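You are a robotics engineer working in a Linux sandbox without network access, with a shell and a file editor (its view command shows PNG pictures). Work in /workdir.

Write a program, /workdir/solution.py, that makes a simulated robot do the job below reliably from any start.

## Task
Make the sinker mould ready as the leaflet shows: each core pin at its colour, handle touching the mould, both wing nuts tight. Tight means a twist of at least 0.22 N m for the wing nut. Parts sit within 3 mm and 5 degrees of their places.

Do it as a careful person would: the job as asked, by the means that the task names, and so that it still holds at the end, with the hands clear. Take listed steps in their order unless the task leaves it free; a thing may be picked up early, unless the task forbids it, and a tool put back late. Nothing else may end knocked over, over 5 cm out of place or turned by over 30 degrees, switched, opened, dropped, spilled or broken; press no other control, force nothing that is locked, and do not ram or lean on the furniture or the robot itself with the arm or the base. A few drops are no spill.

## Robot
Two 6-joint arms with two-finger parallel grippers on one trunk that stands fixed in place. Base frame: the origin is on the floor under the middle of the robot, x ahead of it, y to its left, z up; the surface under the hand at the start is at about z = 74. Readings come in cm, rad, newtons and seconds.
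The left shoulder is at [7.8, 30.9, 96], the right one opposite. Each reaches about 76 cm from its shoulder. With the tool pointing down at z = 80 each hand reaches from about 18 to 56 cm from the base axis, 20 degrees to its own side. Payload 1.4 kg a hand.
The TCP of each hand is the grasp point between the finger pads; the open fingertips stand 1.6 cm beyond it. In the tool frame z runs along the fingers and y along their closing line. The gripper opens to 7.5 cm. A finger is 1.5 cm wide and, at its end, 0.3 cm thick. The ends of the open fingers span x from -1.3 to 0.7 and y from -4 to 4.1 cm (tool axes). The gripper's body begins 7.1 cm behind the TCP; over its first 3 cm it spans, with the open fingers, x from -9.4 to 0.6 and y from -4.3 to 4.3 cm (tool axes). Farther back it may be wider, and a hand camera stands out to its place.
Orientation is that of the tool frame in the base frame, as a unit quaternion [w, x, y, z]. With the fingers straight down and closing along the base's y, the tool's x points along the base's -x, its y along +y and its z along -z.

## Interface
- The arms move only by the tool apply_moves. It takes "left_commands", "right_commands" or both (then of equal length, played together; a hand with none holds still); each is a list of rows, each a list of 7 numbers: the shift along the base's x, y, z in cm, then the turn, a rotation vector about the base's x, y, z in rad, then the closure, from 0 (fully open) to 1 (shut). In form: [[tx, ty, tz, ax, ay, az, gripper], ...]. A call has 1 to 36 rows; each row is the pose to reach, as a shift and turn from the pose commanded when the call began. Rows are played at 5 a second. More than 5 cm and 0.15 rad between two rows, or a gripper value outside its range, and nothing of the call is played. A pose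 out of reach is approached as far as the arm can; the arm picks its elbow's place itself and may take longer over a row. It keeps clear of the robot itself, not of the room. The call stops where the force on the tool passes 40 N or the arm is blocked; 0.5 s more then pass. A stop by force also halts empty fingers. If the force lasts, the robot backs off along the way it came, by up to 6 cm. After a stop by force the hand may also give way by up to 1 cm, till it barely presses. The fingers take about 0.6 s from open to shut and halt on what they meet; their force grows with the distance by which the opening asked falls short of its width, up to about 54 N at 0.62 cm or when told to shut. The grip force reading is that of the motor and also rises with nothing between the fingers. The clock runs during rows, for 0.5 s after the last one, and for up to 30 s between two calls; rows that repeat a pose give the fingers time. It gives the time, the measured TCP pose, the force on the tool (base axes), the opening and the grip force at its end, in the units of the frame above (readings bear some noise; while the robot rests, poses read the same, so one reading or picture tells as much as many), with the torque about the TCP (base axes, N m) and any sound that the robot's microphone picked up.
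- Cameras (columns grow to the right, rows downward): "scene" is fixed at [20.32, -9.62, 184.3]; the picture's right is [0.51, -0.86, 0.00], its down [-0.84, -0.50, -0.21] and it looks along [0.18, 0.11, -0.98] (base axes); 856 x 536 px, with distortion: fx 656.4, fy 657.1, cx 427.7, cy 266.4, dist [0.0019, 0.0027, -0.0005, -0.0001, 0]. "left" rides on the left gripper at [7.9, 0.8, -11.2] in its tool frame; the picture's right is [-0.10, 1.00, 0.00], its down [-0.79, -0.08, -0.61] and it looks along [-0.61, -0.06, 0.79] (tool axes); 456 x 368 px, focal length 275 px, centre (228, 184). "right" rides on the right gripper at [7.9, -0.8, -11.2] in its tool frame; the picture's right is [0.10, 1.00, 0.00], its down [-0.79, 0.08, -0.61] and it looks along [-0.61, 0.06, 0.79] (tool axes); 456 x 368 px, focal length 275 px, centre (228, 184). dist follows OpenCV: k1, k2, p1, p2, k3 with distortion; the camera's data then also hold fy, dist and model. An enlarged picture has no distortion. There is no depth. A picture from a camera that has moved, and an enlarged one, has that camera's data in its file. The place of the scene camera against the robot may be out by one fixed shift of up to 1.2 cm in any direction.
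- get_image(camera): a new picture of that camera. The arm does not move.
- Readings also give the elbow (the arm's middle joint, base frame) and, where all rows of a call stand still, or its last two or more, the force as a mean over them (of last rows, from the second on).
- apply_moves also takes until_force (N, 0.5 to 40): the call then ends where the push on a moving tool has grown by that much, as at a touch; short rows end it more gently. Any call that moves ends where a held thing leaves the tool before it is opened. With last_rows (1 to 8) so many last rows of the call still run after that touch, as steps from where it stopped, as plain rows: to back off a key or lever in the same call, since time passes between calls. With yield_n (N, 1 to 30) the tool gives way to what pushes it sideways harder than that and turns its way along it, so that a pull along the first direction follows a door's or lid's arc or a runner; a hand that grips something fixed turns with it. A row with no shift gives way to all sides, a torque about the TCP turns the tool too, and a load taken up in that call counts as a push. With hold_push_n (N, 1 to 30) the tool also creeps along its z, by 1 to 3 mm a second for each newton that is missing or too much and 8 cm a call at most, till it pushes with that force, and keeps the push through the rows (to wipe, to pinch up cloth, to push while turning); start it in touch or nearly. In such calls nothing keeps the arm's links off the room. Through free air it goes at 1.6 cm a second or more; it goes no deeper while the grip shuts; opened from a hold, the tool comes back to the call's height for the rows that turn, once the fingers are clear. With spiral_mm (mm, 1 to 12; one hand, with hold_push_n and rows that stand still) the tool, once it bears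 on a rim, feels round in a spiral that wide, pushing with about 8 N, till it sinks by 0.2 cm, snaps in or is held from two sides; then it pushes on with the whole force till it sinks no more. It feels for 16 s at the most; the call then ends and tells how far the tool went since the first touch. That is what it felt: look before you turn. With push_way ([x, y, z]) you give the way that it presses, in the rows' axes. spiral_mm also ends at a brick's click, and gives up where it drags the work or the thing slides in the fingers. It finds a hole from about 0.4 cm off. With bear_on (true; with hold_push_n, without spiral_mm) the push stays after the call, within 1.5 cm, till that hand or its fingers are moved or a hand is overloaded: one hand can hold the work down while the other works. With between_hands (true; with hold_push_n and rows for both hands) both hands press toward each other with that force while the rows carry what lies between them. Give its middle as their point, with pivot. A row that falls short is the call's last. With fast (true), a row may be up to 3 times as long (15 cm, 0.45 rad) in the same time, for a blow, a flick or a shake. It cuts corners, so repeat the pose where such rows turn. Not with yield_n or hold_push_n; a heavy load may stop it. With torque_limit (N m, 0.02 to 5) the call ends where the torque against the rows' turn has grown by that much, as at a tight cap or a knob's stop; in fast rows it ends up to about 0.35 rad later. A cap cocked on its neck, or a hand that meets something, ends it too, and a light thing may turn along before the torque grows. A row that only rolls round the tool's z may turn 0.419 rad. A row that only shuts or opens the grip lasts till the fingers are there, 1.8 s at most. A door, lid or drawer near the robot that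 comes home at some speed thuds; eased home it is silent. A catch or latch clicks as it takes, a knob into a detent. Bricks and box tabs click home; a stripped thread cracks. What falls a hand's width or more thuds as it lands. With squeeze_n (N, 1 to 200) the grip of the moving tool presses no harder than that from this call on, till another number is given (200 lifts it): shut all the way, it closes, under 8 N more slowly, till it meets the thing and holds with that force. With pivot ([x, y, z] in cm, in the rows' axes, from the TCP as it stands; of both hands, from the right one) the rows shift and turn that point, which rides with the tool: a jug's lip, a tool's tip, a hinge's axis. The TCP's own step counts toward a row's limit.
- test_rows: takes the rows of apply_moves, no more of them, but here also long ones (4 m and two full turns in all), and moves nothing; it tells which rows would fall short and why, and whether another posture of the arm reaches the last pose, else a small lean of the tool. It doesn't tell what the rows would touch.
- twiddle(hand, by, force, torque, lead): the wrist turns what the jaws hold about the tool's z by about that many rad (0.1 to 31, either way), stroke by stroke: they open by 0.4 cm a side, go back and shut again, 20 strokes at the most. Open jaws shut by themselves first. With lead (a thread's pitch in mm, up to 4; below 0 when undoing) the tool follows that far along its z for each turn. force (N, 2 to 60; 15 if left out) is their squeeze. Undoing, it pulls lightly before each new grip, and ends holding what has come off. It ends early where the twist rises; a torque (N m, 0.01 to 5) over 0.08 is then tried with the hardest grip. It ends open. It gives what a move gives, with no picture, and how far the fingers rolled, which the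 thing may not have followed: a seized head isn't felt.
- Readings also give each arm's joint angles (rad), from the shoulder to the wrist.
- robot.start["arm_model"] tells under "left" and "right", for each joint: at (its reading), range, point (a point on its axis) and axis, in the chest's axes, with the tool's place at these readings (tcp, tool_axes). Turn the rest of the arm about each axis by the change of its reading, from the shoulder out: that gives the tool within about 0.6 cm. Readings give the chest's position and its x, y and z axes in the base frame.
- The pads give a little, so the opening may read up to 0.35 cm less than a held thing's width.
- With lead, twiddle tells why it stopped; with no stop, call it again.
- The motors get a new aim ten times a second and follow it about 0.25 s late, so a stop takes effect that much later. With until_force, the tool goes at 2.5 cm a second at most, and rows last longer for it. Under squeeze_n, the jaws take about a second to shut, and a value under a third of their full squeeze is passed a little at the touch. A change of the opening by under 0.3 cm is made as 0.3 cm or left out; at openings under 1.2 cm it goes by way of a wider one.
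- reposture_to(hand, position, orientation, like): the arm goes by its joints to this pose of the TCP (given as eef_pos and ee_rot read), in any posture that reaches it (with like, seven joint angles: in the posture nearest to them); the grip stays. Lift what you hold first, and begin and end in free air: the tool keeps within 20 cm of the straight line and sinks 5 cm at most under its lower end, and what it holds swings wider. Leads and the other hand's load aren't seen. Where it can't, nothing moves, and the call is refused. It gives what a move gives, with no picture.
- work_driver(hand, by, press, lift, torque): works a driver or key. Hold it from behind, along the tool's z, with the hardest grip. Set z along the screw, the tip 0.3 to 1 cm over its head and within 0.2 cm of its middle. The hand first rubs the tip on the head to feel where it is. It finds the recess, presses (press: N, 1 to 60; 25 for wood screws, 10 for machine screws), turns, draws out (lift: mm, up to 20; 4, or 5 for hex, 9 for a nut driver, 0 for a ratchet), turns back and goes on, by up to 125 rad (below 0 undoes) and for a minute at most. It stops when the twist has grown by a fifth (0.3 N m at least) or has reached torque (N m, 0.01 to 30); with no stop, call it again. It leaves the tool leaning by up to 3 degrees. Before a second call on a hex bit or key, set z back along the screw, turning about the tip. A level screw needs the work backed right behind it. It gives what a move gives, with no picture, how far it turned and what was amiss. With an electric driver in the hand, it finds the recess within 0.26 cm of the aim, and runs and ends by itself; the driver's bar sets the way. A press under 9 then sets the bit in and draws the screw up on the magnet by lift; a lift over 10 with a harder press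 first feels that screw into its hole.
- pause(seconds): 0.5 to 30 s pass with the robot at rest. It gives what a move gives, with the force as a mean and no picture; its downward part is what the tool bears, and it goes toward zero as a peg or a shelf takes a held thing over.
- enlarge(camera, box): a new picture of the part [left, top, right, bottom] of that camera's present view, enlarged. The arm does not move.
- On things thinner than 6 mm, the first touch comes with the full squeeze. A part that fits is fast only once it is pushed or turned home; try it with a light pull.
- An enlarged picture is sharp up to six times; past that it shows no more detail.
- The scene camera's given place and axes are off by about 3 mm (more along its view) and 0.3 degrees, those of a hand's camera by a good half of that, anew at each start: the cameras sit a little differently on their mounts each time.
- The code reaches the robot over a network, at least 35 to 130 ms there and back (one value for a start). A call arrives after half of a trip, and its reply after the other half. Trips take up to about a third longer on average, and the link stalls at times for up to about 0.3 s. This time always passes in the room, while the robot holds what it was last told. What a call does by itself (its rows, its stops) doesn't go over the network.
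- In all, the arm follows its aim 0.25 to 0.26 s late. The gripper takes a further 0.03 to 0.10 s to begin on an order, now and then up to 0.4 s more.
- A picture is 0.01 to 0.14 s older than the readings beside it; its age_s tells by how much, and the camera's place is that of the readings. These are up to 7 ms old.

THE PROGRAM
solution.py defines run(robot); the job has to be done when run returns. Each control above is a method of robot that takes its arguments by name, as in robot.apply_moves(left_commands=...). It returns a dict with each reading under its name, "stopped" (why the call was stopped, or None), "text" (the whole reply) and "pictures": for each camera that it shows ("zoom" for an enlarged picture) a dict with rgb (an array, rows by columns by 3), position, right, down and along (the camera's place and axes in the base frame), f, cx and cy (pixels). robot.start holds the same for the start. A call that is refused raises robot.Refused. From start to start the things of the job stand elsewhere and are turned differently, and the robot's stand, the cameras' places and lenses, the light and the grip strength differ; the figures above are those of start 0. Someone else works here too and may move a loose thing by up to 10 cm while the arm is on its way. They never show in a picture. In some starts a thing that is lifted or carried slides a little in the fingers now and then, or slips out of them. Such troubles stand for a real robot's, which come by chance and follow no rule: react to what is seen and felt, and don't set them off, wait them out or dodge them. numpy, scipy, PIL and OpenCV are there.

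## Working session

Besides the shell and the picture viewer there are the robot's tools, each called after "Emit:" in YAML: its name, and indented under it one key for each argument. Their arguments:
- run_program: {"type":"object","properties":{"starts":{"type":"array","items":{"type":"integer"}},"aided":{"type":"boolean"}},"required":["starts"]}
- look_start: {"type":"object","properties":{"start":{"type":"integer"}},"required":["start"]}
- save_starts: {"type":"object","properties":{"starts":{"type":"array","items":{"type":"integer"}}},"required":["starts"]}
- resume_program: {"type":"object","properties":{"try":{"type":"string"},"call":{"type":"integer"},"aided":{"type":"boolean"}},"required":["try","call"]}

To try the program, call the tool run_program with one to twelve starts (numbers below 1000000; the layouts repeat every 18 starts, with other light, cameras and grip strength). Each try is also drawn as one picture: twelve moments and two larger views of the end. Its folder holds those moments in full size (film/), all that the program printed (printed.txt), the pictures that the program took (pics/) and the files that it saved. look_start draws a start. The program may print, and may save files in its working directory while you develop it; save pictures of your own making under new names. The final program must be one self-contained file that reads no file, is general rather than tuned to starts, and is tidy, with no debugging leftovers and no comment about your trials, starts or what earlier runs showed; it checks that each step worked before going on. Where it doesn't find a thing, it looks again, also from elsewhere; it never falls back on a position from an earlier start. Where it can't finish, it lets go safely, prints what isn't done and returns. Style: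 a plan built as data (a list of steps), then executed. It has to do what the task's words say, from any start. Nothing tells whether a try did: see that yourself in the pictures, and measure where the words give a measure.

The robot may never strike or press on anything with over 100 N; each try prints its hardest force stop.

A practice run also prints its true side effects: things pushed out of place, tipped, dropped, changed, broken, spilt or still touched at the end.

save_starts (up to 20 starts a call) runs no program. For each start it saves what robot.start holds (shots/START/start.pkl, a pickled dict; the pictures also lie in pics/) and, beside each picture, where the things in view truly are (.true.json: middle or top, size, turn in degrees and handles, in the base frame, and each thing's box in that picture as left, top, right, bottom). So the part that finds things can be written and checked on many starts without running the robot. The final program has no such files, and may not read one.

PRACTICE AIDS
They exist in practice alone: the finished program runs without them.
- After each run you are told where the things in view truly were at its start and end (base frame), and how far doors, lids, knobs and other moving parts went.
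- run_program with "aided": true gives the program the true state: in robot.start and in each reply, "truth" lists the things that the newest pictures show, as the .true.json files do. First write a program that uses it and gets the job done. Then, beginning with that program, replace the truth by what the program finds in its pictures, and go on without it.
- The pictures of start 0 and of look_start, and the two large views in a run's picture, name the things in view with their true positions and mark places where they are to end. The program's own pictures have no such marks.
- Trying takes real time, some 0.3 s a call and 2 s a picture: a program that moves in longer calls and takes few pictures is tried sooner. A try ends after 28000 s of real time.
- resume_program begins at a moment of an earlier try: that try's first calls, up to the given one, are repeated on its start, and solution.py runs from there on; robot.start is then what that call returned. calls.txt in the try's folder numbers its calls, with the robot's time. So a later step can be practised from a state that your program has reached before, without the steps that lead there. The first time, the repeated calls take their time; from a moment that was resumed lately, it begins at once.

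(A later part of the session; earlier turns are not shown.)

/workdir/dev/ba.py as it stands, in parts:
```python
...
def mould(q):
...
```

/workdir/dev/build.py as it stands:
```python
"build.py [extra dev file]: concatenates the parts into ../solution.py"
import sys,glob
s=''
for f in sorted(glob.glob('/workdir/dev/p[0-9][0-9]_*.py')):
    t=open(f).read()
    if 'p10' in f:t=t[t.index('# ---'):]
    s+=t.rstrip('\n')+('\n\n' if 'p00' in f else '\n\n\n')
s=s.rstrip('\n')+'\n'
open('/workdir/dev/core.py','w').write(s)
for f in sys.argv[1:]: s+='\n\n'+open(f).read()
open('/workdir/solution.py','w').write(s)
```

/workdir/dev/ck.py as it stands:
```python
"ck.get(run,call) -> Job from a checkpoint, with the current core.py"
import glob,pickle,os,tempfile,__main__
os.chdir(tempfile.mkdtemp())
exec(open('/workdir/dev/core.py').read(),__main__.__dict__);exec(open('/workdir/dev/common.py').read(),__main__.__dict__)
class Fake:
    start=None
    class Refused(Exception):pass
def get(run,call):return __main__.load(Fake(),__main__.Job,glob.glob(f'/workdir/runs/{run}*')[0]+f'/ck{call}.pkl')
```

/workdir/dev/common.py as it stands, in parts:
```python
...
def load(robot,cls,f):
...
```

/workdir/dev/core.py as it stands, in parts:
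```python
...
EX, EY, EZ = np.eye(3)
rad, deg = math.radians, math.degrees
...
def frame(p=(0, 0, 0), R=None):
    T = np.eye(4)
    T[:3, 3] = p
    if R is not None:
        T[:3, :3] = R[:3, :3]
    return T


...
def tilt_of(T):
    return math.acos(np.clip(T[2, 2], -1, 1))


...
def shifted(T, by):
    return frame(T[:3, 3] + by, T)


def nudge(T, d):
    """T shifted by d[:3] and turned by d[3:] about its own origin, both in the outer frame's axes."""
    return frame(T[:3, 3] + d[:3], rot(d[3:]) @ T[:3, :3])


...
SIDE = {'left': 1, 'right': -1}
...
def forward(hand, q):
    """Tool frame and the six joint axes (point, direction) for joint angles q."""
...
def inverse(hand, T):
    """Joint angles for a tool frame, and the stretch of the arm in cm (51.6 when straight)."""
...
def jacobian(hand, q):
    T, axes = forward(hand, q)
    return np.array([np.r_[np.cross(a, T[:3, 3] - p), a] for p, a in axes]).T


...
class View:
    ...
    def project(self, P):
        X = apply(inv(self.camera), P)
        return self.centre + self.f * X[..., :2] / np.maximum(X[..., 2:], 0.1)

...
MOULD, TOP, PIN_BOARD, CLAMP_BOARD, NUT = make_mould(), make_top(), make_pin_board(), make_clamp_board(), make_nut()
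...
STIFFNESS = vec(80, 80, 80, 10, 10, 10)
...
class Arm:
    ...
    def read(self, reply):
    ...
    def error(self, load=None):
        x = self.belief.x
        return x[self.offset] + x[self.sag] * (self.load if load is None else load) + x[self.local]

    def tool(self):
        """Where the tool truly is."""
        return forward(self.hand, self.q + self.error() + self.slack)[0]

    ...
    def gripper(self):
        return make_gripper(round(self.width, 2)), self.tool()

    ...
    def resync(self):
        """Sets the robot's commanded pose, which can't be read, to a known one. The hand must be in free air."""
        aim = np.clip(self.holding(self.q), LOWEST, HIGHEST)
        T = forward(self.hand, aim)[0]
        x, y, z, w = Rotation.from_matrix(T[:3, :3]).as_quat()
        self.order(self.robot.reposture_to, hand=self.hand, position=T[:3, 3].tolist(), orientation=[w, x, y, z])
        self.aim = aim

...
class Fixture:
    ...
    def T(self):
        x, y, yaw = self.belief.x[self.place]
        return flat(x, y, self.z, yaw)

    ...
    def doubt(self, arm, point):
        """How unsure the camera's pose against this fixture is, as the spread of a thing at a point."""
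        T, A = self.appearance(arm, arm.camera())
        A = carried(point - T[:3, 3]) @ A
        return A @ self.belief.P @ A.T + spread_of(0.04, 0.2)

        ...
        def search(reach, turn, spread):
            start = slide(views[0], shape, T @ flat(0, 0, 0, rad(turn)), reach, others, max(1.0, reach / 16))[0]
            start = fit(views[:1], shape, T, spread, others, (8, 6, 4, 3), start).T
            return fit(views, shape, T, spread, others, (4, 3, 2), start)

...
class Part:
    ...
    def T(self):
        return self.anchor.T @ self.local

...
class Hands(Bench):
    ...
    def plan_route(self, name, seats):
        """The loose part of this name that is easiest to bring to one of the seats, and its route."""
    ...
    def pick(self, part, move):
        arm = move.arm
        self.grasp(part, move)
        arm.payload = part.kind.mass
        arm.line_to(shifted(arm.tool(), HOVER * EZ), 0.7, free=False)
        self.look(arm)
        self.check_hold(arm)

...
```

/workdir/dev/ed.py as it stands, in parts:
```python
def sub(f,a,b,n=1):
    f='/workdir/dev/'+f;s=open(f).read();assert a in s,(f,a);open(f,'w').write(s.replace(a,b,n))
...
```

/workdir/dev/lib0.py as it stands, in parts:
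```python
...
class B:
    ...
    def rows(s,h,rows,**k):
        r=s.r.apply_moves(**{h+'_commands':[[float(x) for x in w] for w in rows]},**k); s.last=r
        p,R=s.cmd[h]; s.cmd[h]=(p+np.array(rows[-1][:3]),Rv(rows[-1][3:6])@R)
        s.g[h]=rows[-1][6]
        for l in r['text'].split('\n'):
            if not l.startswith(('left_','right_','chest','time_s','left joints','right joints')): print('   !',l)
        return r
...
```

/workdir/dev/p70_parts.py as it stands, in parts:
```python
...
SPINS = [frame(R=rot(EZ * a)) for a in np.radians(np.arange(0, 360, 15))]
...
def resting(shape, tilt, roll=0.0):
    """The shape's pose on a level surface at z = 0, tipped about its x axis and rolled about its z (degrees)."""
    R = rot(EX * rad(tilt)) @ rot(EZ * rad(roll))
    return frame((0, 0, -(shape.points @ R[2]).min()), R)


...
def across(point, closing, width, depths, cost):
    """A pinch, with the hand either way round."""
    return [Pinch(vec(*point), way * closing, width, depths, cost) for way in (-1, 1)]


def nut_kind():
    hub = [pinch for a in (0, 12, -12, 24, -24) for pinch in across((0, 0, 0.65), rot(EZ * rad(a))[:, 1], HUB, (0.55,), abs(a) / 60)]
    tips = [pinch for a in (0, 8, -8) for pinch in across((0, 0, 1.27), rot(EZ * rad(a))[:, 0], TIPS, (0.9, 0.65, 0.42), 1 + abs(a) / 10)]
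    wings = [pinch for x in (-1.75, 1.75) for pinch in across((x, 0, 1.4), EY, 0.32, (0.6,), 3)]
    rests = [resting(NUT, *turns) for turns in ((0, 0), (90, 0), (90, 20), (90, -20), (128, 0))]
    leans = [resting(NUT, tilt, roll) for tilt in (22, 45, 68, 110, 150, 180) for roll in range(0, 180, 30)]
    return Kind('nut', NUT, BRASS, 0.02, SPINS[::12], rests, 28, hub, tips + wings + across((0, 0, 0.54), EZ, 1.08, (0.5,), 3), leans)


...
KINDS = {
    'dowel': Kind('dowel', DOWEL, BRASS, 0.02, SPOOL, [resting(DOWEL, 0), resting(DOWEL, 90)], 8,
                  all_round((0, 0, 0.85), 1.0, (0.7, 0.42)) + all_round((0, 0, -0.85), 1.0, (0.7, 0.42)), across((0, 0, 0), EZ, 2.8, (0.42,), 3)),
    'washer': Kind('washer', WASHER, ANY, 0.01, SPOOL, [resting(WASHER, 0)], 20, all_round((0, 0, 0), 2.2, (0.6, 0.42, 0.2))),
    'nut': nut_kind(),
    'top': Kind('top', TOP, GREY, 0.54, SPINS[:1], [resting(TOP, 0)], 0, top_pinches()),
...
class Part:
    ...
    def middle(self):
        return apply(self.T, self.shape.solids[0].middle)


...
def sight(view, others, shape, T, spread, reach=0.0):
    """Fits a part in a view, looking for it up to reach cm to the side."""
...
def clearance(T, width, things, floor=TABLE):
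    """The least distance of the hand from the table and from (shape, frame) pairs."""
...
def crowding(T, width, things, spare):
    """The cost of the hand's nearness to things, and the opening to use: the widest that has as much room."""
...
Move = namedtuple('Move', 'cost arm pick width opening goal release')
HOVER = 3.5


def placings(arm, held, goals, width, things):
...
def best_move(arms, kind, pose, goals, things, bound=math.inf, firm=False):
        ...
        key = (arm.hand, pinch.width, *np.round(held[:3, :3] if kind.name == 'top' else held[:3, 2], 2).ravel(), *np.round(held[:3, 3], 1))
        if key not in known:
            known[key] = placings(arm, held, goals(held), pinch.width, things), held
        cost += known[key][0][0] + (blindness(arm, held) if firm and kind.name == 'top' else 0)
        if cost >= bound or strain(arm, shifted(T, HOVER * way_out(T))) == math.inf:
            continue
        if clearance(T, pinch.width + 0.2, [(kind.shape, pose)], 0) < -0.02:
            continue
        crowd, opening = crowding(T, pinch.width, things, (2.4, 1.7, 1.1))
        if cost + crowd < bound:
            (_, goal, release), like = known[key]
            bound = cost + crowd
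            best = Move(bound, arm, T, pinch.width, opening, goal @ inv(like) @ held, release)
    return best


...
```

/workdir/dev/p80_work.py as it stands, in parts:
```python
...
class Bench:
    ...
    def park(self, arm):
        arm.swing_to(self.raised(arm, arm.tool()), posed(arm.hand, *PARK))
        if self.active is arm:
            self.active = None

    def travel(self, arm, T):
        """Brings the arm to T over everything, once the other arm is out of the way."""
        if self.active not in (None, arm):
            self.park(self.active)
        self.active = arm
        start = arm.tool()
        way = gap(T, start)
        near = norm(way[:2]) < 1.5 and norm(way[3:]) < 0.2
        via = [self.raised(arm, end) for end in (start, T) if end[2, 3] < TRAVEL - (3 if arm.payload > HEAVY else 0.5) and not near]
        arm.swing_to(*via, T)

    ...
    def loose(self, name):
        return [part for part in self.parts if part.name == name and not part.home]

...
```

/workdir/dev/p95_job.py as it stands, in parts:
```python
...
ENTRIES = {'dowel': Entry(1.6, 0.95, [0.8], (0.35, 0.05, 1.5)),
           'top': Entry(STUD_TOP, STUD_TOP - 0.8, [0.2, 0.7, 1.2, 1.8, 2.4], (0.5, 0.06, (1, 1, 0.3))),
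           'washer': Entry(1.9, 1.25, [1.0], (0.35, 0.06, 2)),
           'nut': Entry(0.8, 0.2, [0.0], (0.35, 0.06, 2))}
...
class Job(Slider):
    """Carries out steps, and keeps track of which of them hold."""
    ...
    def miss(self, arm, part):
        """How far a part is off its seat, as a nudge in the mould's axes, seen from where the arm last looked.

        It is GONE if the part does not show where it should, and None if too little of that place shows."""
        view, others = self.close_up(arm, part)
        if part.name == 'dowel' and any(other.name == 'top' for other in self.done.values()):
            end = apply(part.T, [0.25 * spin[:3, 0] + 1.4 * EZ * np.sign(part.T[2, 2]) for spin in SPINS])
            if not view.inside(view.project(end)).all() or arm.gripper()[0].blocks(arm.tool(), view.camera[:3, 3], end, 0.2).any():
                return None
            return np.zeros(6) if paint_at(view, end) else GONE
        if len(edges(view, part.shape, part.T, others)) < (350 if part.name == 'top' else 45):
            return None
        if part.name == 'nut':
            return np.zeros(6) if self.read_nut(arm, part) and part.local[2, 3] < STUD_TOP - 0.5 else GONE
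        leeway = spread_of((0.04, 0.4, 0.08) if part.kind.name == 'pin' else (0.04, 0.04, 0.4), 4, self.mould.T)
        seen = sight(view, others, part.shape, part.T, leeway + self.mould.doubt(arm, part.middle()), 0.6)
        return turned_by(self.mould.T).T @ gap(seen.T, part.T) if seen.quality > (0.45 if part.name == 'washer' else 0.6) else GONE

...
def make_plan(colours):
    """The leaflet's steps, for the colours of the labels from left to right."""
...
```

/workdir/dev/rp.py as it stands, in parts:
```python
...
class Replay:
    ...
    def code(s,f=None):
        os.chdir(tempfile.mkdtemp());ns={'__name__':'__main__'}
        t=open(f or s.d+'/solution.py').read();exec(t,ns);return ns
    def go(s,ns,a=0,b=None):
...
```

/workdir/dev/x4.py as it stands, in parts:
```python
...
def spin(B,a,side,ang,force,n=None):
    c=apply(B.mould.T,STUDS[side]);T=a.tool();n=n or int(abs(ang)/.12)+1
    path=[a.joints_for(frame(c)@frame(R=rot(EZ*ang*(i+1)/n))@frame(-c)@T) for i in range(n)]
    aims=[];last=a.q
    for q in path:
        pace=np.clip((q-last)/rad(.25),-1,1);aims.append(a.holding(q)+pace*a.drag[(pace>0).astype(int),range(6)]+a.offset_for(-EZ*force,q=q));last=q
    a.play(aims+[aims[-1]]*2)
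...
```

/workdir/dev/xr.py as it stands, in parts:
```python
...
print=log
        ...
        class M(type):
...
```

```bash
cd /workdir/dev; cat > t34.py <<'E'
"aim bias from the force readings: t34.py run hand from to step"
import sys,pickle,glob
exec(open('/workdir/dev/core.py').read())
np.set_printoptions(precision=1,suppress=True,linewidth=170)
def biases(run):
  R=pickle.load(open(glob.glob(f'/workdir/runs/{run}*')[0]+'/rec.pkl','rb'));A={};out=[]
  for i,(n,k,r) in enumerate(R,1):
    if n=='reposture_to':
        h=k['hand'];w,x,y,z=k['orientation'];A[h]=frame(k['position'],Rotation.from_quat([x,y,z,w]).as_matrix());rows=[]
    elif n=='apply_moves':
        h='right' if 'right_commands' in k else 'left';rows=k[h+'_commands'];A[h]=nudge(A[h],np.array(rows[-1][:6]))
    else:continue
    w,x,y,z=r[h+'_ee_rot'];T=frame(r[h+'_eef_pos'],Rotation.from_quat([x,y,z,w]).as_matrix())
    if r['stopped']:A[h]=T
    q=inverse(h,T)[0];aim=inverse(h,A[h])[0]
    tau=jacobian(h,q).T@np.r_[np.array(r[h+'_force'])/100,r[h+'_wrist_torque']]
    out.append((i,h,n[:3],len(rows),np.degrees(aim),np.degrees(q-tau/STIFFNESS-aim),r['stopped'] or ''))
  return out
if __name__=='__main__' and len(sys.argv)>2:
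  for o in biases(sys.argv[1]):
    if o[1]==sys.argv[2] and int(sys.argv[3])<=o[0]<=int(sys.argv[4]):print(o[0],*o[2:])
E
./r t34.py 043_start101 right 625 668; ./r t34.py 043_start101 right 826 850
```

```text
635 app 25 [  -1.2   50.5  -19.7  -27.7   -2.  -108.8] [-0.5 -0.5  1.9  1.6  0.9  0.4] 
637 app 6 [  -1.1   52.   -18.1  -31.    -2.4 -108.5] [-0.9  0.2  2.4  7.7 -0.2  1.1] 
638 app 3 [  -1.6   51.6  -17.1  -32.    -0.7 -109.1] [-0.6  0.7  2.2  8.   0.7  1.3] 
639 app 3 [  -1.8   51.   -16.3  -32.5   -1.  -109.6] [-0.9  0.6  2.7 11.  -1.1  1.9] 
640 app 3 [  -1.9   50.7  -15.7  -33.    -1.1 -110.8] [-0.5  0.9  2.4  9.8  0.   1.6] 
641 app 3 [  -1.9   50.2  -14.8  -34.    -0.9 -109.5] [-0.4  0.2  1.3  4.8 -0.3  0.9] 
642 app 3 [  -1.9   50.1  -14.4  -34.3   -0.9 -109.5] [-0.5  0.3  2.   7.4 -0.6  1.2] 
644 app 5 [  -1.    53.5  -17.3  -33.1   -2.3 -108.7] [-0.1 -0.9  1.3 -2.8  1.2 -0.9] 
646 app 3 [  -1.4   53.   -15.8  -35.    -1.  -109.7] [-0.6  0.6  2.4  8.3  0.   1. ] 
647 app 3 [  -1.6   52.6  -15.1  -35.9   -1.2 -108.3] [-0.4  0.7  1.9  5.8 -0.1  0.7] 
648 app 3 [  -1.7   52.2  -14.2  -36.4   -1.3 -110.4] [-0.4  0.9  2.2 10.2  0.   1.4] 
649 app 3 [  -1.7   52.   -13.8  -36.7   -1.3 -110.7] [-0.7  0.9  2.1 10.1 -0.8  1.6] 
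650 app 3 [  -1.8   51.9  -13.7  -37.    -1.1 -109.7] [-0.4  0.6  1.4  9.2  0.2  1.2] 
651 app 3 [  -1.5   52.   -13.7  -37.2   -1.  -109.3] [-1.   0.7  2.  10.9 -0.3  1.8] 
652 app 3 [  -0.8   52.   -13.4  -37.4   -2.8 -109.8] [-0.6  0.1  1.4  4.4 -0.5  0.5] 
653 app 3 [  -1.1   51.5  -12.8  -37.8   -1.9 -110.5] [-0.8  0.6  1.7  7.6 -1.1  1.4] 
654 app 3 [  -1.1   51.5  -12.8  -37.8   -1.9 -110.5] [-0.6  0.6  1.4  4.1  0.2  0.3] 
655 app 9 [  -1.2   46.5  -16.5  -32.8   -2.8 -110.5] [-0.2 -0.1  0.7  0.4 -0.2 -0. ] 
657 app 25 [ 36.4  57.9 -45.2 -11.8  -3.4 -57.5] [-0.3 -1.9  4.7 -0.5 -0.3  0.2] 
660 app 7 [ 36.5  58.5 -42.7 -15.3  -3.7 -57.4] [ 0.  -0.9  3.7  2.7  0.6  0.9] 
661 app 3 [ 36.5  57.6 -40.  -17.8  -3.3 -57.3] [-0.  -1.5  4.1 -0.6  0.   0.4] 
662 app 3 [ 36.5  55.6 -36.2 -20.9  -3.3 -57.4] [-0.5  0.5  4.5 12.6 -0.2  2.3] 
663 app 3 [ 36.5  54.6 -34.1 -22.8  -3.3 -57.4] [-1.1  1.2  5.1 18.4 -0.3  2.9] 
664 app 3 [ 36.4  53.4 -32.3 -24.3  -3.3 -57.4] [-0.3 -0.7  3.2  5.3 -0.6  1. ] 
665 app 3 [ 36.4  52.3 -30.2 -26.3  -3.3 -57.5] [-0.5  0.9  3.8 12.6 -0.5  2. ] 
666 app 3 [ 36.4  51.9 -29.3 -27.2  -3.3 -57.5] [-0.3  0.3  4.3 13.4 -0.1  2.2] 
667 app 3 [ 36.4  51.  -27.9 -28.5  -3.3 -57.5] [-0.5  1.4  4.5 17.1  0.7  3. ] 
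668 app 3 [ 36.5  50.5 -26.6 -29.7  -3.3 -57.5] [-0.7  0.5  4.3 14.3 -0.6  2. ] 
826 app 3 [ 35.4  51.4 -28.4 -28.    0.2 -57.8] [-0.3  1.5  4.2 16.4 -0.4  2.9] 
827 app 3 [ 35.4  50.6 -27.  -29.4   0.2 -57.7] [-0.3  1.7  4.6 18.  -0.2  2.7] 
828 app 3 [ 35.4  49.9 -25.6 -30.8   0.2 -57.7] [-0.4  1.2  4.8 17.1 -0.3  2.7] 
829 app 3 [ 35.3  49.  -23.8 -32.4   0.2 -57.8] [-0.2  1.   4.1 13.4 -0.2  2.4] 
830 app 3 [ 35.3  48.1 -22.2 -34.2   0.2 -57.8] [-0.8  1.3  4.7 17.5 -1.2  3.3] 
831 app 6 [ 35.3  50.8 -20.1 -35.9   0.6 -58. ] [-0.2 -1.   2.9  3.3  0.9  0.8] 
834 app 14 [ 35.   57.7 -35.4 -23.8   0.8 -58.3] [  0.3  -2.8   2.  -14.7   0.2  -2. ] 
835 app 8 [ 35.   58.  -34.9 -24.7   0.8 -58.3] [-0.1 -2.   3.  -5.7 -0.3 -0.7] 
836 app 8 [ 35.   58.2 -34.7 -25.    0.8 -58.3] [ 0.1 -2.   2.7 -4.2 -0.4 -0.3] 
837 app 8 [ 35.   58.3 -34.5 -25.4   0.8 -58.3] [-0.1 -1.2  4.   2.4 -0.2  0.6] 
838 app 7 [ 35.   58.3 -34.5 -25.4   0.8 -58.3] [ 0.3 -1.7  2.6 -2.5  0.2 -0. ] 
839 app 7 [ 33.9  56.3 -33.4 -32.6  -2.1 -60. ] [-0.7  1.1  4.5 14.9 -0.6  2.4] 
840 app 36 [ 35.   59.2 -30.4 -28.4   1.1 -58.2] [ 0.1 -0.9  3.1  0.4  1.5  0.5] 
841 app 1 [ 35.   57.9 -28.1 -30.4   1.8 -58.2] [-0.6  1.4  4.8 15.1  0.8  2.4] 
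842 app 3 [ 35.   57.9 -28.1 -30.4   1.8 -58.2] [-0.7  0.2  3.9  9.7 -1.3  1.5] 
843 app 8 [ 35.2  54.4 -29.2 -26.    1.8 -58.1] [-0.3 -0.5  4.   5.4  0.   0.9] 
844 rep 0 [ 35.   53.5 -26.2 -28.2   1.8 -58.3] [0.1 0.2 0.4 2.2 0.1 0.4] 
846 app 15 [ 32.6  35.6 -23.7 -19.1  -2.2   2.9] [ 0.   0.9  0.2  5.1 -0.5  0.1] 
```

```bash
cd /workdir/dev; sed -i 's/np.degrees(q-tau\/STIFFNESS-aim)/np.degrees(q-aim)/' t34.py; ./r t34.py 043_start101 right 0 662 | tail -42 | cut -c1-120 | awk 'NR<=22 || NR>=34'; cat > t35.py <<'E'
from t34 import *
for d in sorted(glob.glob('/workdir/runs/043*')):
    B=biases(d.split('/')[-1]);s=d[-3:]
    for h in SIDE:
        P=np.array([o[5] for o in B if o[1]==h and o[3]==3 and o[2]=='app'])
        s+=f' {h[0]} med {np.median(P,0)[:4]} p95 {np.percentile(P,95,0)[1:4]}'
    print(s)
E
./r t35.py
```

```text
131 app 18 [ 17.8  51.6 -31.1 -32.1   0.7  -9. ] [ 0.3 -0.3  0.7 -0.4 -0.1 -0.9] 
133 app 10 [ 17.6  53.8 -25.3 -40.2   0.7  -8.8] [ 0.5 -0.  -0.2  0.4  0.  -0.4] 
134 app 3 [ 18.1  54.3 -25.6 -40.1  -0.2  -8.7] [ 0.   0.2 -0.1  0.2 -0.  -0. ] 
135 app 3 [ 18.1  54.3 -25.6 -40.1  -0.2  -8.7] [-0.   0.2 -0.   0.1  0.2  0. ] 
136 app 4 [ 18.9  50.1 -18.5 -43.5  -1.   -8.1] [-0.6  2.  -2.5 -0.7  0.9 -0.6] 
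137 app 4 [ 18.6  50.2 -17.3 -37.5   0.1  -7.7] [-0.4  0.9 -1.6 -8.1  0.1 -1. ] 
138 app 4 [ 19.1  49.8 -15.4 -34.3   0.1  -7.2] [ -0.8   1.   -3.  -11.6   0.1  -1.6] 
139 app 4 [ 19.4  49.9 -14.2 -30.    0.7  -6.7] [ -1.1   0.3  -3.3 -15.9  -0.6  -1.3] 
140 app 4 [ 19.8  49.5 -12.2 -27.1   1.2  -8.3] [ -1.5  -0.3  -3.4 -17.5  -1.    0.2] 
141 app 4 [ 20.2  46.5  -6.8 -31.7   1.1  -6.9] [ -1.8  -0.7  -2.8 -15.2  -1.   -0.9] 
142 app 4 [ 20.6  43.   -0.9 -36.2   0.9  -6.2] [ -2.    0.1  -3.7 -14.1  -1.2  -0.9] 
143 app 4 [ 20.9  41.5   2.4 -36.    1.4  -7.1] [ -2.1  -0.4  -3.4 -15.6  -1.8   0. ] 
144 app 4 [ 21.3  39.7   5.8 -37.1   1.6  -5.6] [ -2.   -0.6  -3.2 -15.5  -2.2  -1.1] 
145 app 2 [ 19.2  39.1   2.5 -52.5  -0.7  -6.7] [-0.1  0.2 -0.3 -0.8 -0.2  0.1] 
146 app 1 [ 19.2  39.3   2.2 -53.3  -0.8  -6.6] [-0.  -0.   0.  -0.1 -0.  -0. ] 
147 app 3 [ 19.2  39.3   2.2 -53.3  -0.8  -6.6] [ 0.   0.   0.  -0.1 -0.   0. ] 
148 app 8 [ 19.2  36.1  -1.2 -46.9  -0.7  -6.7] [-0.1  0.5 -0.2 -0.3 -0.  -0. ] 
149 rep 0 [ 19.1  36.6  -1.4 -47.2  -0.8  -6.7] [-0.   0.  -0.  -0.  -0.   0.1] 
150 app 9 [ 32.   35.3 -25.4 -16.7  -2.3   2.6] [ 0.2  1.3 -0.2 -0.3  0.2  0.2] 
152 app 18 [-40.5   5.9  10.7 -18.2  -1.2  -7.7] [ 0.1 -0.3  0.3 -0.5 -0.6  0.1] 
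635 app 25 [  -1.2   50.5  -19.7  -27.7   -2.  -108.8] [-0.5 -1.   1.4 -1.1  0.6  0.1] 
637 app 6 [  -1.1   52.   -18.1  -31.    -2.4 -108.5] [-0.4 -0.5  0.9 -0.9  0.8 -0.2] 
651 app 3 [  -1.5   52.   -13.7  -37.2   -1.  -109.3] [-0.5 -0.   0.2 -0.1  0.1 -0.5] 
652 app 3 [  -0.8   52.   -13.4  -37.4   -2.8 -109.8] [-0.3 -0.1  0.6 -0.4  0.1 -0.1] 
653 app 3 [  -1.1   51.5  -12.8  -37.8   -1.9 -110.5] [-0.1 -0.1  0.3 -0.5  0.5 -0.2] 
654 app 3 [  -1.1   51.5  -12.8  -37.8   -1.9 -110.5] [-0.1 -0.1  0.4 -0.4  0.5 -0.2] 
655 app 9 [  -1.2   46.5  -16.5  -32.8   -2.8 -110.5] [ 0.   1.9  1.7  0.1  1.4 -0.2] 
657 app 25 [ 36.4  57.9 -45.2 -11.8  -3.4 -57.5] [ 0.  -0.9  5.  -3.3  1.9 -0.3] 
660 app 7 [ 36.5  58.5 -42.7 -15.3  -3.7 -57.4] [ 0.1 -0.3  3.4 -3.   1.1 -0.3] 
661 app 3 [ 36.5  57.6 -40.  -17.8  -3.3 -57.3] [-0.   0.2  4.7 -3.   1.   0.1] 
662 app 3 [ 36.5  55.6 -36.2 -20.9  -3.3 -57.4] [-0.1  0.7  3.  -2.3  1.   0. ] 
100 l med [0. 0. 0. 0.] p95 [0.3 0.2 0.3] r med [ 0.  0.  0. -0.] p95 [0.3 0.2 0.2]
101 l med [0. 0. 0. 0.] p95 [0.4 0.2 0.3] r med [ 0.   0.5  0.6 -0.4] p95 [1.8 3.2 0.2]
102 l med [-0.  0.  0. -0.] p95 [0.3 0.2 0.3] r med [0. 0. 0. 0.] p95 [0.5 0.4 0.3]
103 l med [-0.   0.  -0.   0.1] p95 [0.3 0.3 0.4] r med [ 0.  0.  0. -0.] p95 [0.6 0.2 0.2]
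104 l med [-0.  0.  0.  0.] p95 [0.3 0.2 0.2] r med [0. 0. 0. 0.] p95 [1.6 0.7 0.2]
105 l med [-0.  0.  0.  0.] p95 [0.4 0.2 0.3] r med [ 0.   0.1 -0.   0. ] p95 [1.4 1.  1.1]
106 l med [ 0.  0.  0. -0.] p95 [0.3 0.2 0.2] r med [ 0.  0.  0. -0.] p95 [1.7 0.8 0.5]
107 l med [0. 0. 0. 0.] p95 [0.3 0.2 0.2] r med [0. 0. 0. 0.] p95 [0.6 0.3 0.5]
108 l med [-0.  0.  0.  0.] p95 [0.3 0.2 0.3] r med [-0.   0.   0.   0.1] p95 [0.4 0.2 2.5]
109 l med [-0.  0.  0. -0.] p95 [0.3 0.2 0.3] r med [0. 0. 0. 0.] p95 [1.9 1.1 1.3]
110 l med [-0.  0.  0.  0.] p95 [0.5 0.3 0.3] r med [ 0.  0.  0. -0.] p95 [1.7 0.9 0.3]
111 l med [ 0.  0.  0. -0.] p95 [0.4 0.3 0.3] r med [0. 0. 0. 0.] p95 [1.6 0.8 0.3]
```

```bash
cd /workdir/dev; ./r t34.py 043_start101 right 838 847 | cut -c1-120; cat > t.py <<'E'
from t34 import *
R=pickle.load(open('/workdir/runs/043_start101/rec.pkl','rb'))
B={o[0]:o for o in biases('043_start101')}
for c,p in((635,152),(657,655)):
    T=forward('right',np.radians(B[p][4]))[0]
    print(c,[k for k in R[c-1][2] if 'left' not in k and 'right' not in k],R[c-1][2]['time_s']-R[c-2][2]['time_s'])
    print(np.array([np.degrees(inverse('right',nudge(T,np.array(r[:6])))[0]) for r in R[c-1][1]['right_commands']]).T[[2,5]])
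# all resyncs: the jump of q - aim just before
for d in sorted(glob.glob('/workdir/runs/04[23]*')):
    B=biases(d.split('/')[-1]);s=[]
    for i,o in enumerate(B):
        if o[2]=='app' and o[3]==1 and not o[6] and abs(o[5][2])>0.5:s.append((o[0],o[1][0],o[5][1:4].round(1).tolist()))
    if s:print(d[-3:],s[:4])
E
./r t.py
```

```text
838 app 7 [ 35.   58.3 -34.5 -25.4   0.8 -58.3] [ 0.1 -0.1  3.5 -1.9  0.9  0.2] 
839 app 7 [ 33.9  56.3 -33.4 -32.6  -2.1 -60. ] [1.1 1.6 3.4 3.9 3.7 1.8] 
840 app 36 [ 35.   59.2 -30.4 -28.4   1.1 -58.2] [ 0.1 -1.5  2.4 -2.1  0.6 -0. ] 
841 app 1 [ 35.   57.9 -28.1 -30.4   1.8 -58.2] [-0.  -0.8  1.6 -1.3  0.2 -0.1] 
842 app 3 [ 35.   57.9 -28.1 -30.4   1.8 -58.2] [-0.  -0.8  2.1 -1.4 -0.1 -0.1] 
843 app 8 [ 35.2  54.4 -29.2 -26.    1.8 -58.1] [-0.2 -0.9  3.  -2.1 -0.  -0.2] 
844 rep 0 [ 35.   53.5 -26.2 -28.2   1.8 -58.3] [ 0.1 -0.   0.1 -0.1 -0.1  0.1] 
846 app 15 [ 32.6  35.6 -23.7 -19.1  -2.2   2.9] [ 0.2  0.7 -0.5 -0.4  0.1 -0.1] 
635 ['stopped', 'time_s', 'chest position', 'chest axes', 'stops so far', 'truth'] 5.600000000000023
[[   7.7    5.7    3.7    1.7   -0.3   -2.3   -4.4   -6.4   -8.4  -10.4  -12.4  -14.4  -16.4  -18.5  -20.5  -22.5  -24.5  -26.5  -28.5  -22.3  -19.7  -18.6  -18.6
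   -18.6  -19.7]
 [ -13.9  -19.2  -24.5  -29.8  -35.2  -40.5  -45.8  -51.1  -56.4  -61.8  -67.1  -72.4  -77.7  -83.   -88.4  -93.7  -99.  -104.3 -109.6 -108.8 -108.8 -108.8 -108.8
  -108.8 -108.8]]Traceback (most recent call last):
  File "/workdir/dev/t.py", line 6, in <module>
    print(c,[k for k in R[c-1][2] if 'left' not in k and 'right' not in k],R[c-1][2]['time_s']-R[c-2][2]['time_s'])
                                                                                               ~~~~~~~~~^^^^^^^^^^
KeyError: 'time_s'
```

```bash
cd /workdir/dev; sed -i "s/R\[c-1\]\[2\]\['time_s'\]-R\[c-2\]\[2\]\['time_s'\]/''/; s/((635,152),(657,655))/((657,655),)/" t.py; ./r t.py | cut -c1-220; grep -n "def hook" -A28 dbg.py
```

```text
657 ['stopped', 'time_s', 'chest position', 'chest axes', 'stops so far', 'truth'] 
[[ -18.3  -19.4  -20.5  -22.   -23.4  -24.9  -26.3  -27.8  -29.2  -30.7  -32.1  -33.6  -35.   -36.5  -37.9  -39.4  -40.8  -42.3  -43.8  -45.2  -46.2  -46.7  -46.7
   -46.7  -45.2]
 [-110.3 -110.3 -110.2 -106.5 -103.6 -100.6  -97.7  -94.7  -91.8  -88.8  -85.9  -83.   -80.   -77.1  -74.1  -71.2  -68.2  -65.3  -62.4  -59.4  -57.4  -56.5  -56.5
   -56.5  -57.5]]
rt5 [(644, 'r', [-0.1, 1.2, -1.1])]
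101 [(841, 'r', [-0.8, 1.6, -1.3])]
103 [(413, 'l', [0.2, -0.6, 0.5]), (651, 'l', [0.2, -0.6, 0.3])]
5:def hook(robot):
6-    pickle.dump(robot.start,open('start.pkl','wb'));os.makedirs('ov',exist_ok=True);STATE['truth0']=robot.start.get('truth');STATE['mould']=([t for t in STATE['truth0'] or [] if t['name']=='sinker mould'] or [dict(centre=(50,0),yaw=-90)])[0]
7-    for name in('apply_moves','get_image','enlarge','reposture_to','pause','twiddle'):
8-        def wrap_(f,name=name):
9-            def g(**k):
10-                r=f(**k);STATE['calls']+=1
11-                if r.get('truth'):
12-                    STATE['truth']=r['truth']
13-                    for t in r['truth']:
14-                        if t['name']=='sinker mould':STATE['mould']=t
15-                ex=[l for l in r['text'].split('\n') if l and not l.startswith(('stops so far','left_','right_','chest','time_s','left joints','right joints'))]
16-                if ex and name not in('get_image','enlarge'): log('  !',name,' / '.join(ex)[:300])
17-                STATE['rec'].append((name,k,{a:b for a,b in r.items() if a not in('text','pictures')}))
18-                return r
19-            return g
20-        setattr(robot,name,wrap_(getattr(robot,name)))
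21-def overlay(views,shape,T,others,tag):
22-    ims=[]
23-    for v in views:
24-        im=v.rgb[...,::-1].copy()
25-        for w in v.project(apply(T,edges(v,shape,T,others)[:,:3])): cv2.circle(im,tuple(int(x) for x in (w-.5)*16),9,(0,255,0),-1,cv2.LINE_AA,4)
26-        ims.append(im)
27-    STATE['ov']+=1;im=np.hstack(ims);cv2.putText(im,f"{STATE['calls']} {tag}",(3,360),0,.5,(0,255,255),1)
28-    cv2.imwrite(f"ov/{STATE['calls']:04d}_{STATE['ov']:03d}.jpg",im,[cv2.IMWRITE_JPEG_QUALITY,90])
29-_measure=Fixture.measure
30-def measure(self,arm,views,others):
31-    f=_measure(self,arm,views,others)
32-    if f:
33-        d=gap(f.T,self.T);log('  fix',self.name,arm.hand,f'q {f.quality:.2f} n {f.count}',d[:3],np.degrees(d[3:]))
```

```bash
cd /workdir/dev; cat > t.py <<'E'
from t34 import *
rows=[]
for d in sorted(glob.glob('/workdir/runs/04[23]*')):
    B=biases(d.split('/')[-1])
    for o in B:
        if o[2]=='app' and o[3]>4 and o[4][2]<-41 and not o[6]:rows.append((o[4][2],d[-3:],o[0],o[1][0],o[3],o[4][1:4],o[5][1:4]))
rows.sort(key=lambda r:r[0]);print(len(rows))
for r in rows[:12]+[r for r in rows[12:] if r[6][1]>2.2][:14]:print(*r[1:])
E
./r t.py; grep -c "out of reach" ../runs/04[23]*/log.txt | grep -v ":0"
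```

```text
127
110 708 r 8 [ 66.6 -55.7 -26.4] [ 0.9 -0.3  0.1]
t33 680 l 23 [ 65.6 -52.8 -17.4] [ 0.7  1.4 -0.3]
t26 843 r 8 [ 64.7 -51.3 -47.8] [ 1.   0.3 -0.5]
107 800 r 8 [ 64.7 -51.  -52.4] [ 0.7  0.4 -0.6]
t29 624 r 19 [ 65.  -50.8 -10. ] [ 1.  -3.3  1.8]
110 685 r 17 [ 63.2 -50.4 -30. ] [-0.2  2.1 -0.6]
t29 626 r 6 [ 66.7 -50.3 -11.5] [ 0.3 -1.   0.5]
105 678 l 23 [ 63.8 -49.5 -19.3] [-0.1  0.9 -0.2]
102 678 r 18 [ 63.6 -49.  -21.5] [ 0.3 -0.2  0.1]
t26 735 r 8 [ 64.2 -49.  -49.9] [ 1.3 -0.5 -0.1]
t26 812 r 21 [ 63.9 -48.8 -50.2] [-0.9 -0.3  0.6]
t30 754 r 18 [ 63.4 -48.7 -21.6] [-0.4  1.6 -0.8]
101 657 r 25 [ 57.9 -45.2 -11.8] [-0.9  5.  -3.3]
101 660 r 7 [ 58.5 -42.7 -15.3] [-0.3  3.4 -3. ]
101 671 r 7 [ 58.1 -41.7 -16. ] [-0.6  4.8 -3. ]
```

```bash
cd /workdir/dev; grep "  ! " ../runs/042_start5/log.txt | grep -v "torque\|! [a-z_]* *$" | cut -c1-130 | head -5;  grep "  ! " ../runs/043_start103/log.txt | grep -v "torque\|! [a-z_]* *$"| cut -c1-130 | head -4
cat > e.py <<'E'
from ed import *
sub('p80_work.py','''        if self.active not in (None, arm):
            self.park(self.active)
        self.active = arm
''','''        if self.active not in (None, arm):
            self.park(self.active)
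        if self.active is None:
            arm.resync()  # A stop of either arm resets the commanded poses of both.
        self.active = arm
''')
sub('p95_job.py','''        seen = sight(view, others, part.shape, part.T, leeway + self.mould.doubt(arm, part.middle()), 0.6)
''','''        spread = leeway + self.mould.doubt(arm, part.middle())
        seen = max((sight(view, others, part.shape, part.T, spread, reach) for reach in (0, 0.6)), key=lambda s: s.quality * s.count)
''')
sub('p70_parts.py','''    rests = [resting(NUT, *turns)''','''    faces = [pinch for y in (-0.62, 0.62) for pinch in across((0, y, 0.54), EZ, 1.08, (0.38, 0.17), 3)]
    rests = [resting(NUT, *turns)''')
sub('p70_parts.py','''tips + wings + across((0, 0, 0.54), EZ, 1.08, (0.5,), 3), leans)''','''tips + wings + faces, leans)''')
sub('p70_parts.py','''        crowd, opening = crowding(T, pinch.width, things, (2.4, 1.7, 1.1))
        if cost + crowd < bound:
''','''        crowd, opening = crowding(T, pinch.width, things, (2.4, 1.7, 1.1))
        if cost + crowd < bound and any(clearance(shifted(T, 0.2 * spin[:3, 0]), opening, things) < -0.06 for spin in SPINS[::6]):
            crowd += SNUG
        if cost + crowd < bound:
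''')
sub('p70_parts.py','''HOVER = 3.5
''','''HOVER = 3.5
SNUG = 9.0  # The cost of a grasp in which a small error to the side lands a finger on something.
''')
E
python e.py; python build.py xr.py; cat > t36.py <<'E'
"routes for all loose parts at a checkpoint"
import ck,sys,time,builtins
from __main__ import *
def show(run,call,names):
    B=ck.get(run,call);import __main__ as M;B.plan=M.make_plan(B.colours)
    for name in names:
        for p in B.loose(name):
          for step in [s for s in B.plan if s.part==name and s.title not in B.done and s.method is not M.Job.tighten][:2]:
            rises=M.ENTRIES[name].releases if name in M.ENTRIES else [0.];alike=M.SPINS if name=='nut' else M.KINDS[name].alike
            seats=[(B.mould.T@M.shifted(step.seat,r*M.EZ)@t,r-rises[0]) for r in rises for t in alike]
            B.loose=lambda n:[p];out=[]
            for M.SNUG in (0,9):
                t=time.time()
                try:
                    _,r=B.plan_route(name,seats);m=r.move;out.append(f'{r.cost:.1f} {m.arm.hand[0]} w{m.width:.1f} o{m.opening:.1f} lean{M.deg(M.tilt_of(m.pick@M.FLIP)):.0f} {"stop" if r.stop is not None else ""} {time.time()-t:.0f}s')
                except M.Trouble:out.append('none')
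            del B.loose
            if out[0].split()[:-1]!=out[1].split()[:-1] or ALL or out[0]=='none':print(run,call,name,p.middle().round(1),round(M.deg(M.tilt_of(p.T))),step.title[:5],' | '.join(out),flush=True)
ALL=len(sys.argv)>3
if ALL:show(sys.argv[1],int(sys.argv[2]),sys.argv[3:])
else:
    import re
    L=open(f'/workdir/runs/{sys.argv[1]}/log.txt').read()
    for title,names in(('left dowel in',['dowel']),('\w+ pin in groove 1',['red pin','blue pin','yellow pin']),('top on',['top']),('left washer',['washer']),('left nut on',['nut'])):
        show(sys.argv[1],int(re.search(r'\[(\d+) \d+s\] CHECKPOINT before '+title,L)[1]),names)
E
./r t36.py 043_start108 797 nut 2>&1 | tail -5; ./r t36.py 043_start108 856 nut 2>&1 | tail; nproc
```

```text
[1487 1193s]   ! apply_moves stopped in row 4 (right hand): the force on the tool passed its limit at 40 N (the readings are from 
/workdir/dev/t36.py:24: SyntaxWarning: invalid escape sequence '\w'
  for title,names in(('left dowel in',['dowel']),('\w+ pin in groove 1',['red pin','blue pin','yellow pin']),('top on',['top']),('left washer',['washer']),('left nut on',['nut'])):
043_start108 797 nut [ 36.2 -38.5  74.8] 90 right 11.5 r w4.1 o6.5 lean36 stop 2s | 11.5 r w4.1 o6.5 lean36 stop 2s
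/workdir/dev/t36.py:24: SyntaxWarning: invalid escape sequence '\w'
  for title,names in(('left dowel in',['dowel']),('\w+ pin in groove 1',['red pin','blue pin','yellow pin']),('top on',['top']),('left washer',['washer']),('left nut on',['nut'])):
043_start108 856 nut [ 36.5 -38.   74.8] 89 right 18.5 r w1.1 o3.5 lean8 stop 20s | 18.5 r w1.1 o3.5 lean8 stop 21s
2
```

```bash
cd /workdir/dev; sed -i "s/('\\\\w+ pin/(r'\\\\w+ pin/" t36.py; cat > t.py <<'E'
import rp,sys,numpy as np,cv2
R=rp.Replay('043_start108');ns=R.code()
O=ns['Job'].observe;ims=[]
def observe(s,arm,part,reach=.7):
    r=O(s,arm,part,reach);T=ns['inv'](arm.tool())@part.T
    print(R.i,'tips pt in tool',ns['apply'](T,(0,0,1.27)),'tool',arm.tool()[:3,3],'nut in board',ns['apply'](ns['inv'](s.clamp_board.T),ns['apply'](part.T,(0,0,.95))),'err',np.degrees(arm.error()))
    v=s._v;im=v.rgb[...,::-1].copy()
    for sh,TT in((part.shape,part.T),arm.gripper(),(s.clamp_board.shape,s.clamp_board.T)):
        for w in v.project(ns['apply'](TT,ns['edges'](v,sh,TT)[:,:3])):cv2.circle(im,tuple(int(x) for x in (w-.5)*16),9,(0,255,0),-1,cv2.LINE_AA,4)
    ims.append(cv2.resize(im,None,fx=1.4,fy=1.4));return r
C=ns['Job'].close_up
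def cu(s,*a):
    r=C(s,*a);s._v=r[0];return r
ns['Job'].observe=observe;ns['Job'].close_up=cu
R.go(ns,797,822);cv2.imwrite('/tmp/m.png',np.hstack(ims))
for t in R.rec[812][2]['truth']:
    if 'nut' in t['name'] or 'clamp' in t['name']:print(t['name'],t['centre'],t['yaw'])
E
./r t.py
```

```text
805 tips pt in tool [ 1.76 -0.45  4.19] tool [ 34.82 -37.23  79.2 ] nut in board [  2.61 -10.03   0.81] err [-2.64 -0.03  0.02  2.74  0.45  2.11]
810 tips pt in tool [ 1.07 -0.13  2.6 ] tool [ 35.   -37.77  77.54] nut in board [  2.6  -10.01   0.82] err [-2.56  0.03 -0.01  2.76  0.64  2.25]
813 tips pt in tool [-0.45 -0.13  1.72] tool [ 34.32 -37.67  75.94] nut in board [ 2.58 -9.99  0.79] err [-2.56  0.09 -0.04  2.78  0.65  2.25]
replay ends at 822 apply_moves
wing nut [37.1, -37.2, 74.8] 77.0
wing nut [45.8, 7.7, 80.5] 57.0
clamp board [47.5, -35.9, 75.2] -98.0
```

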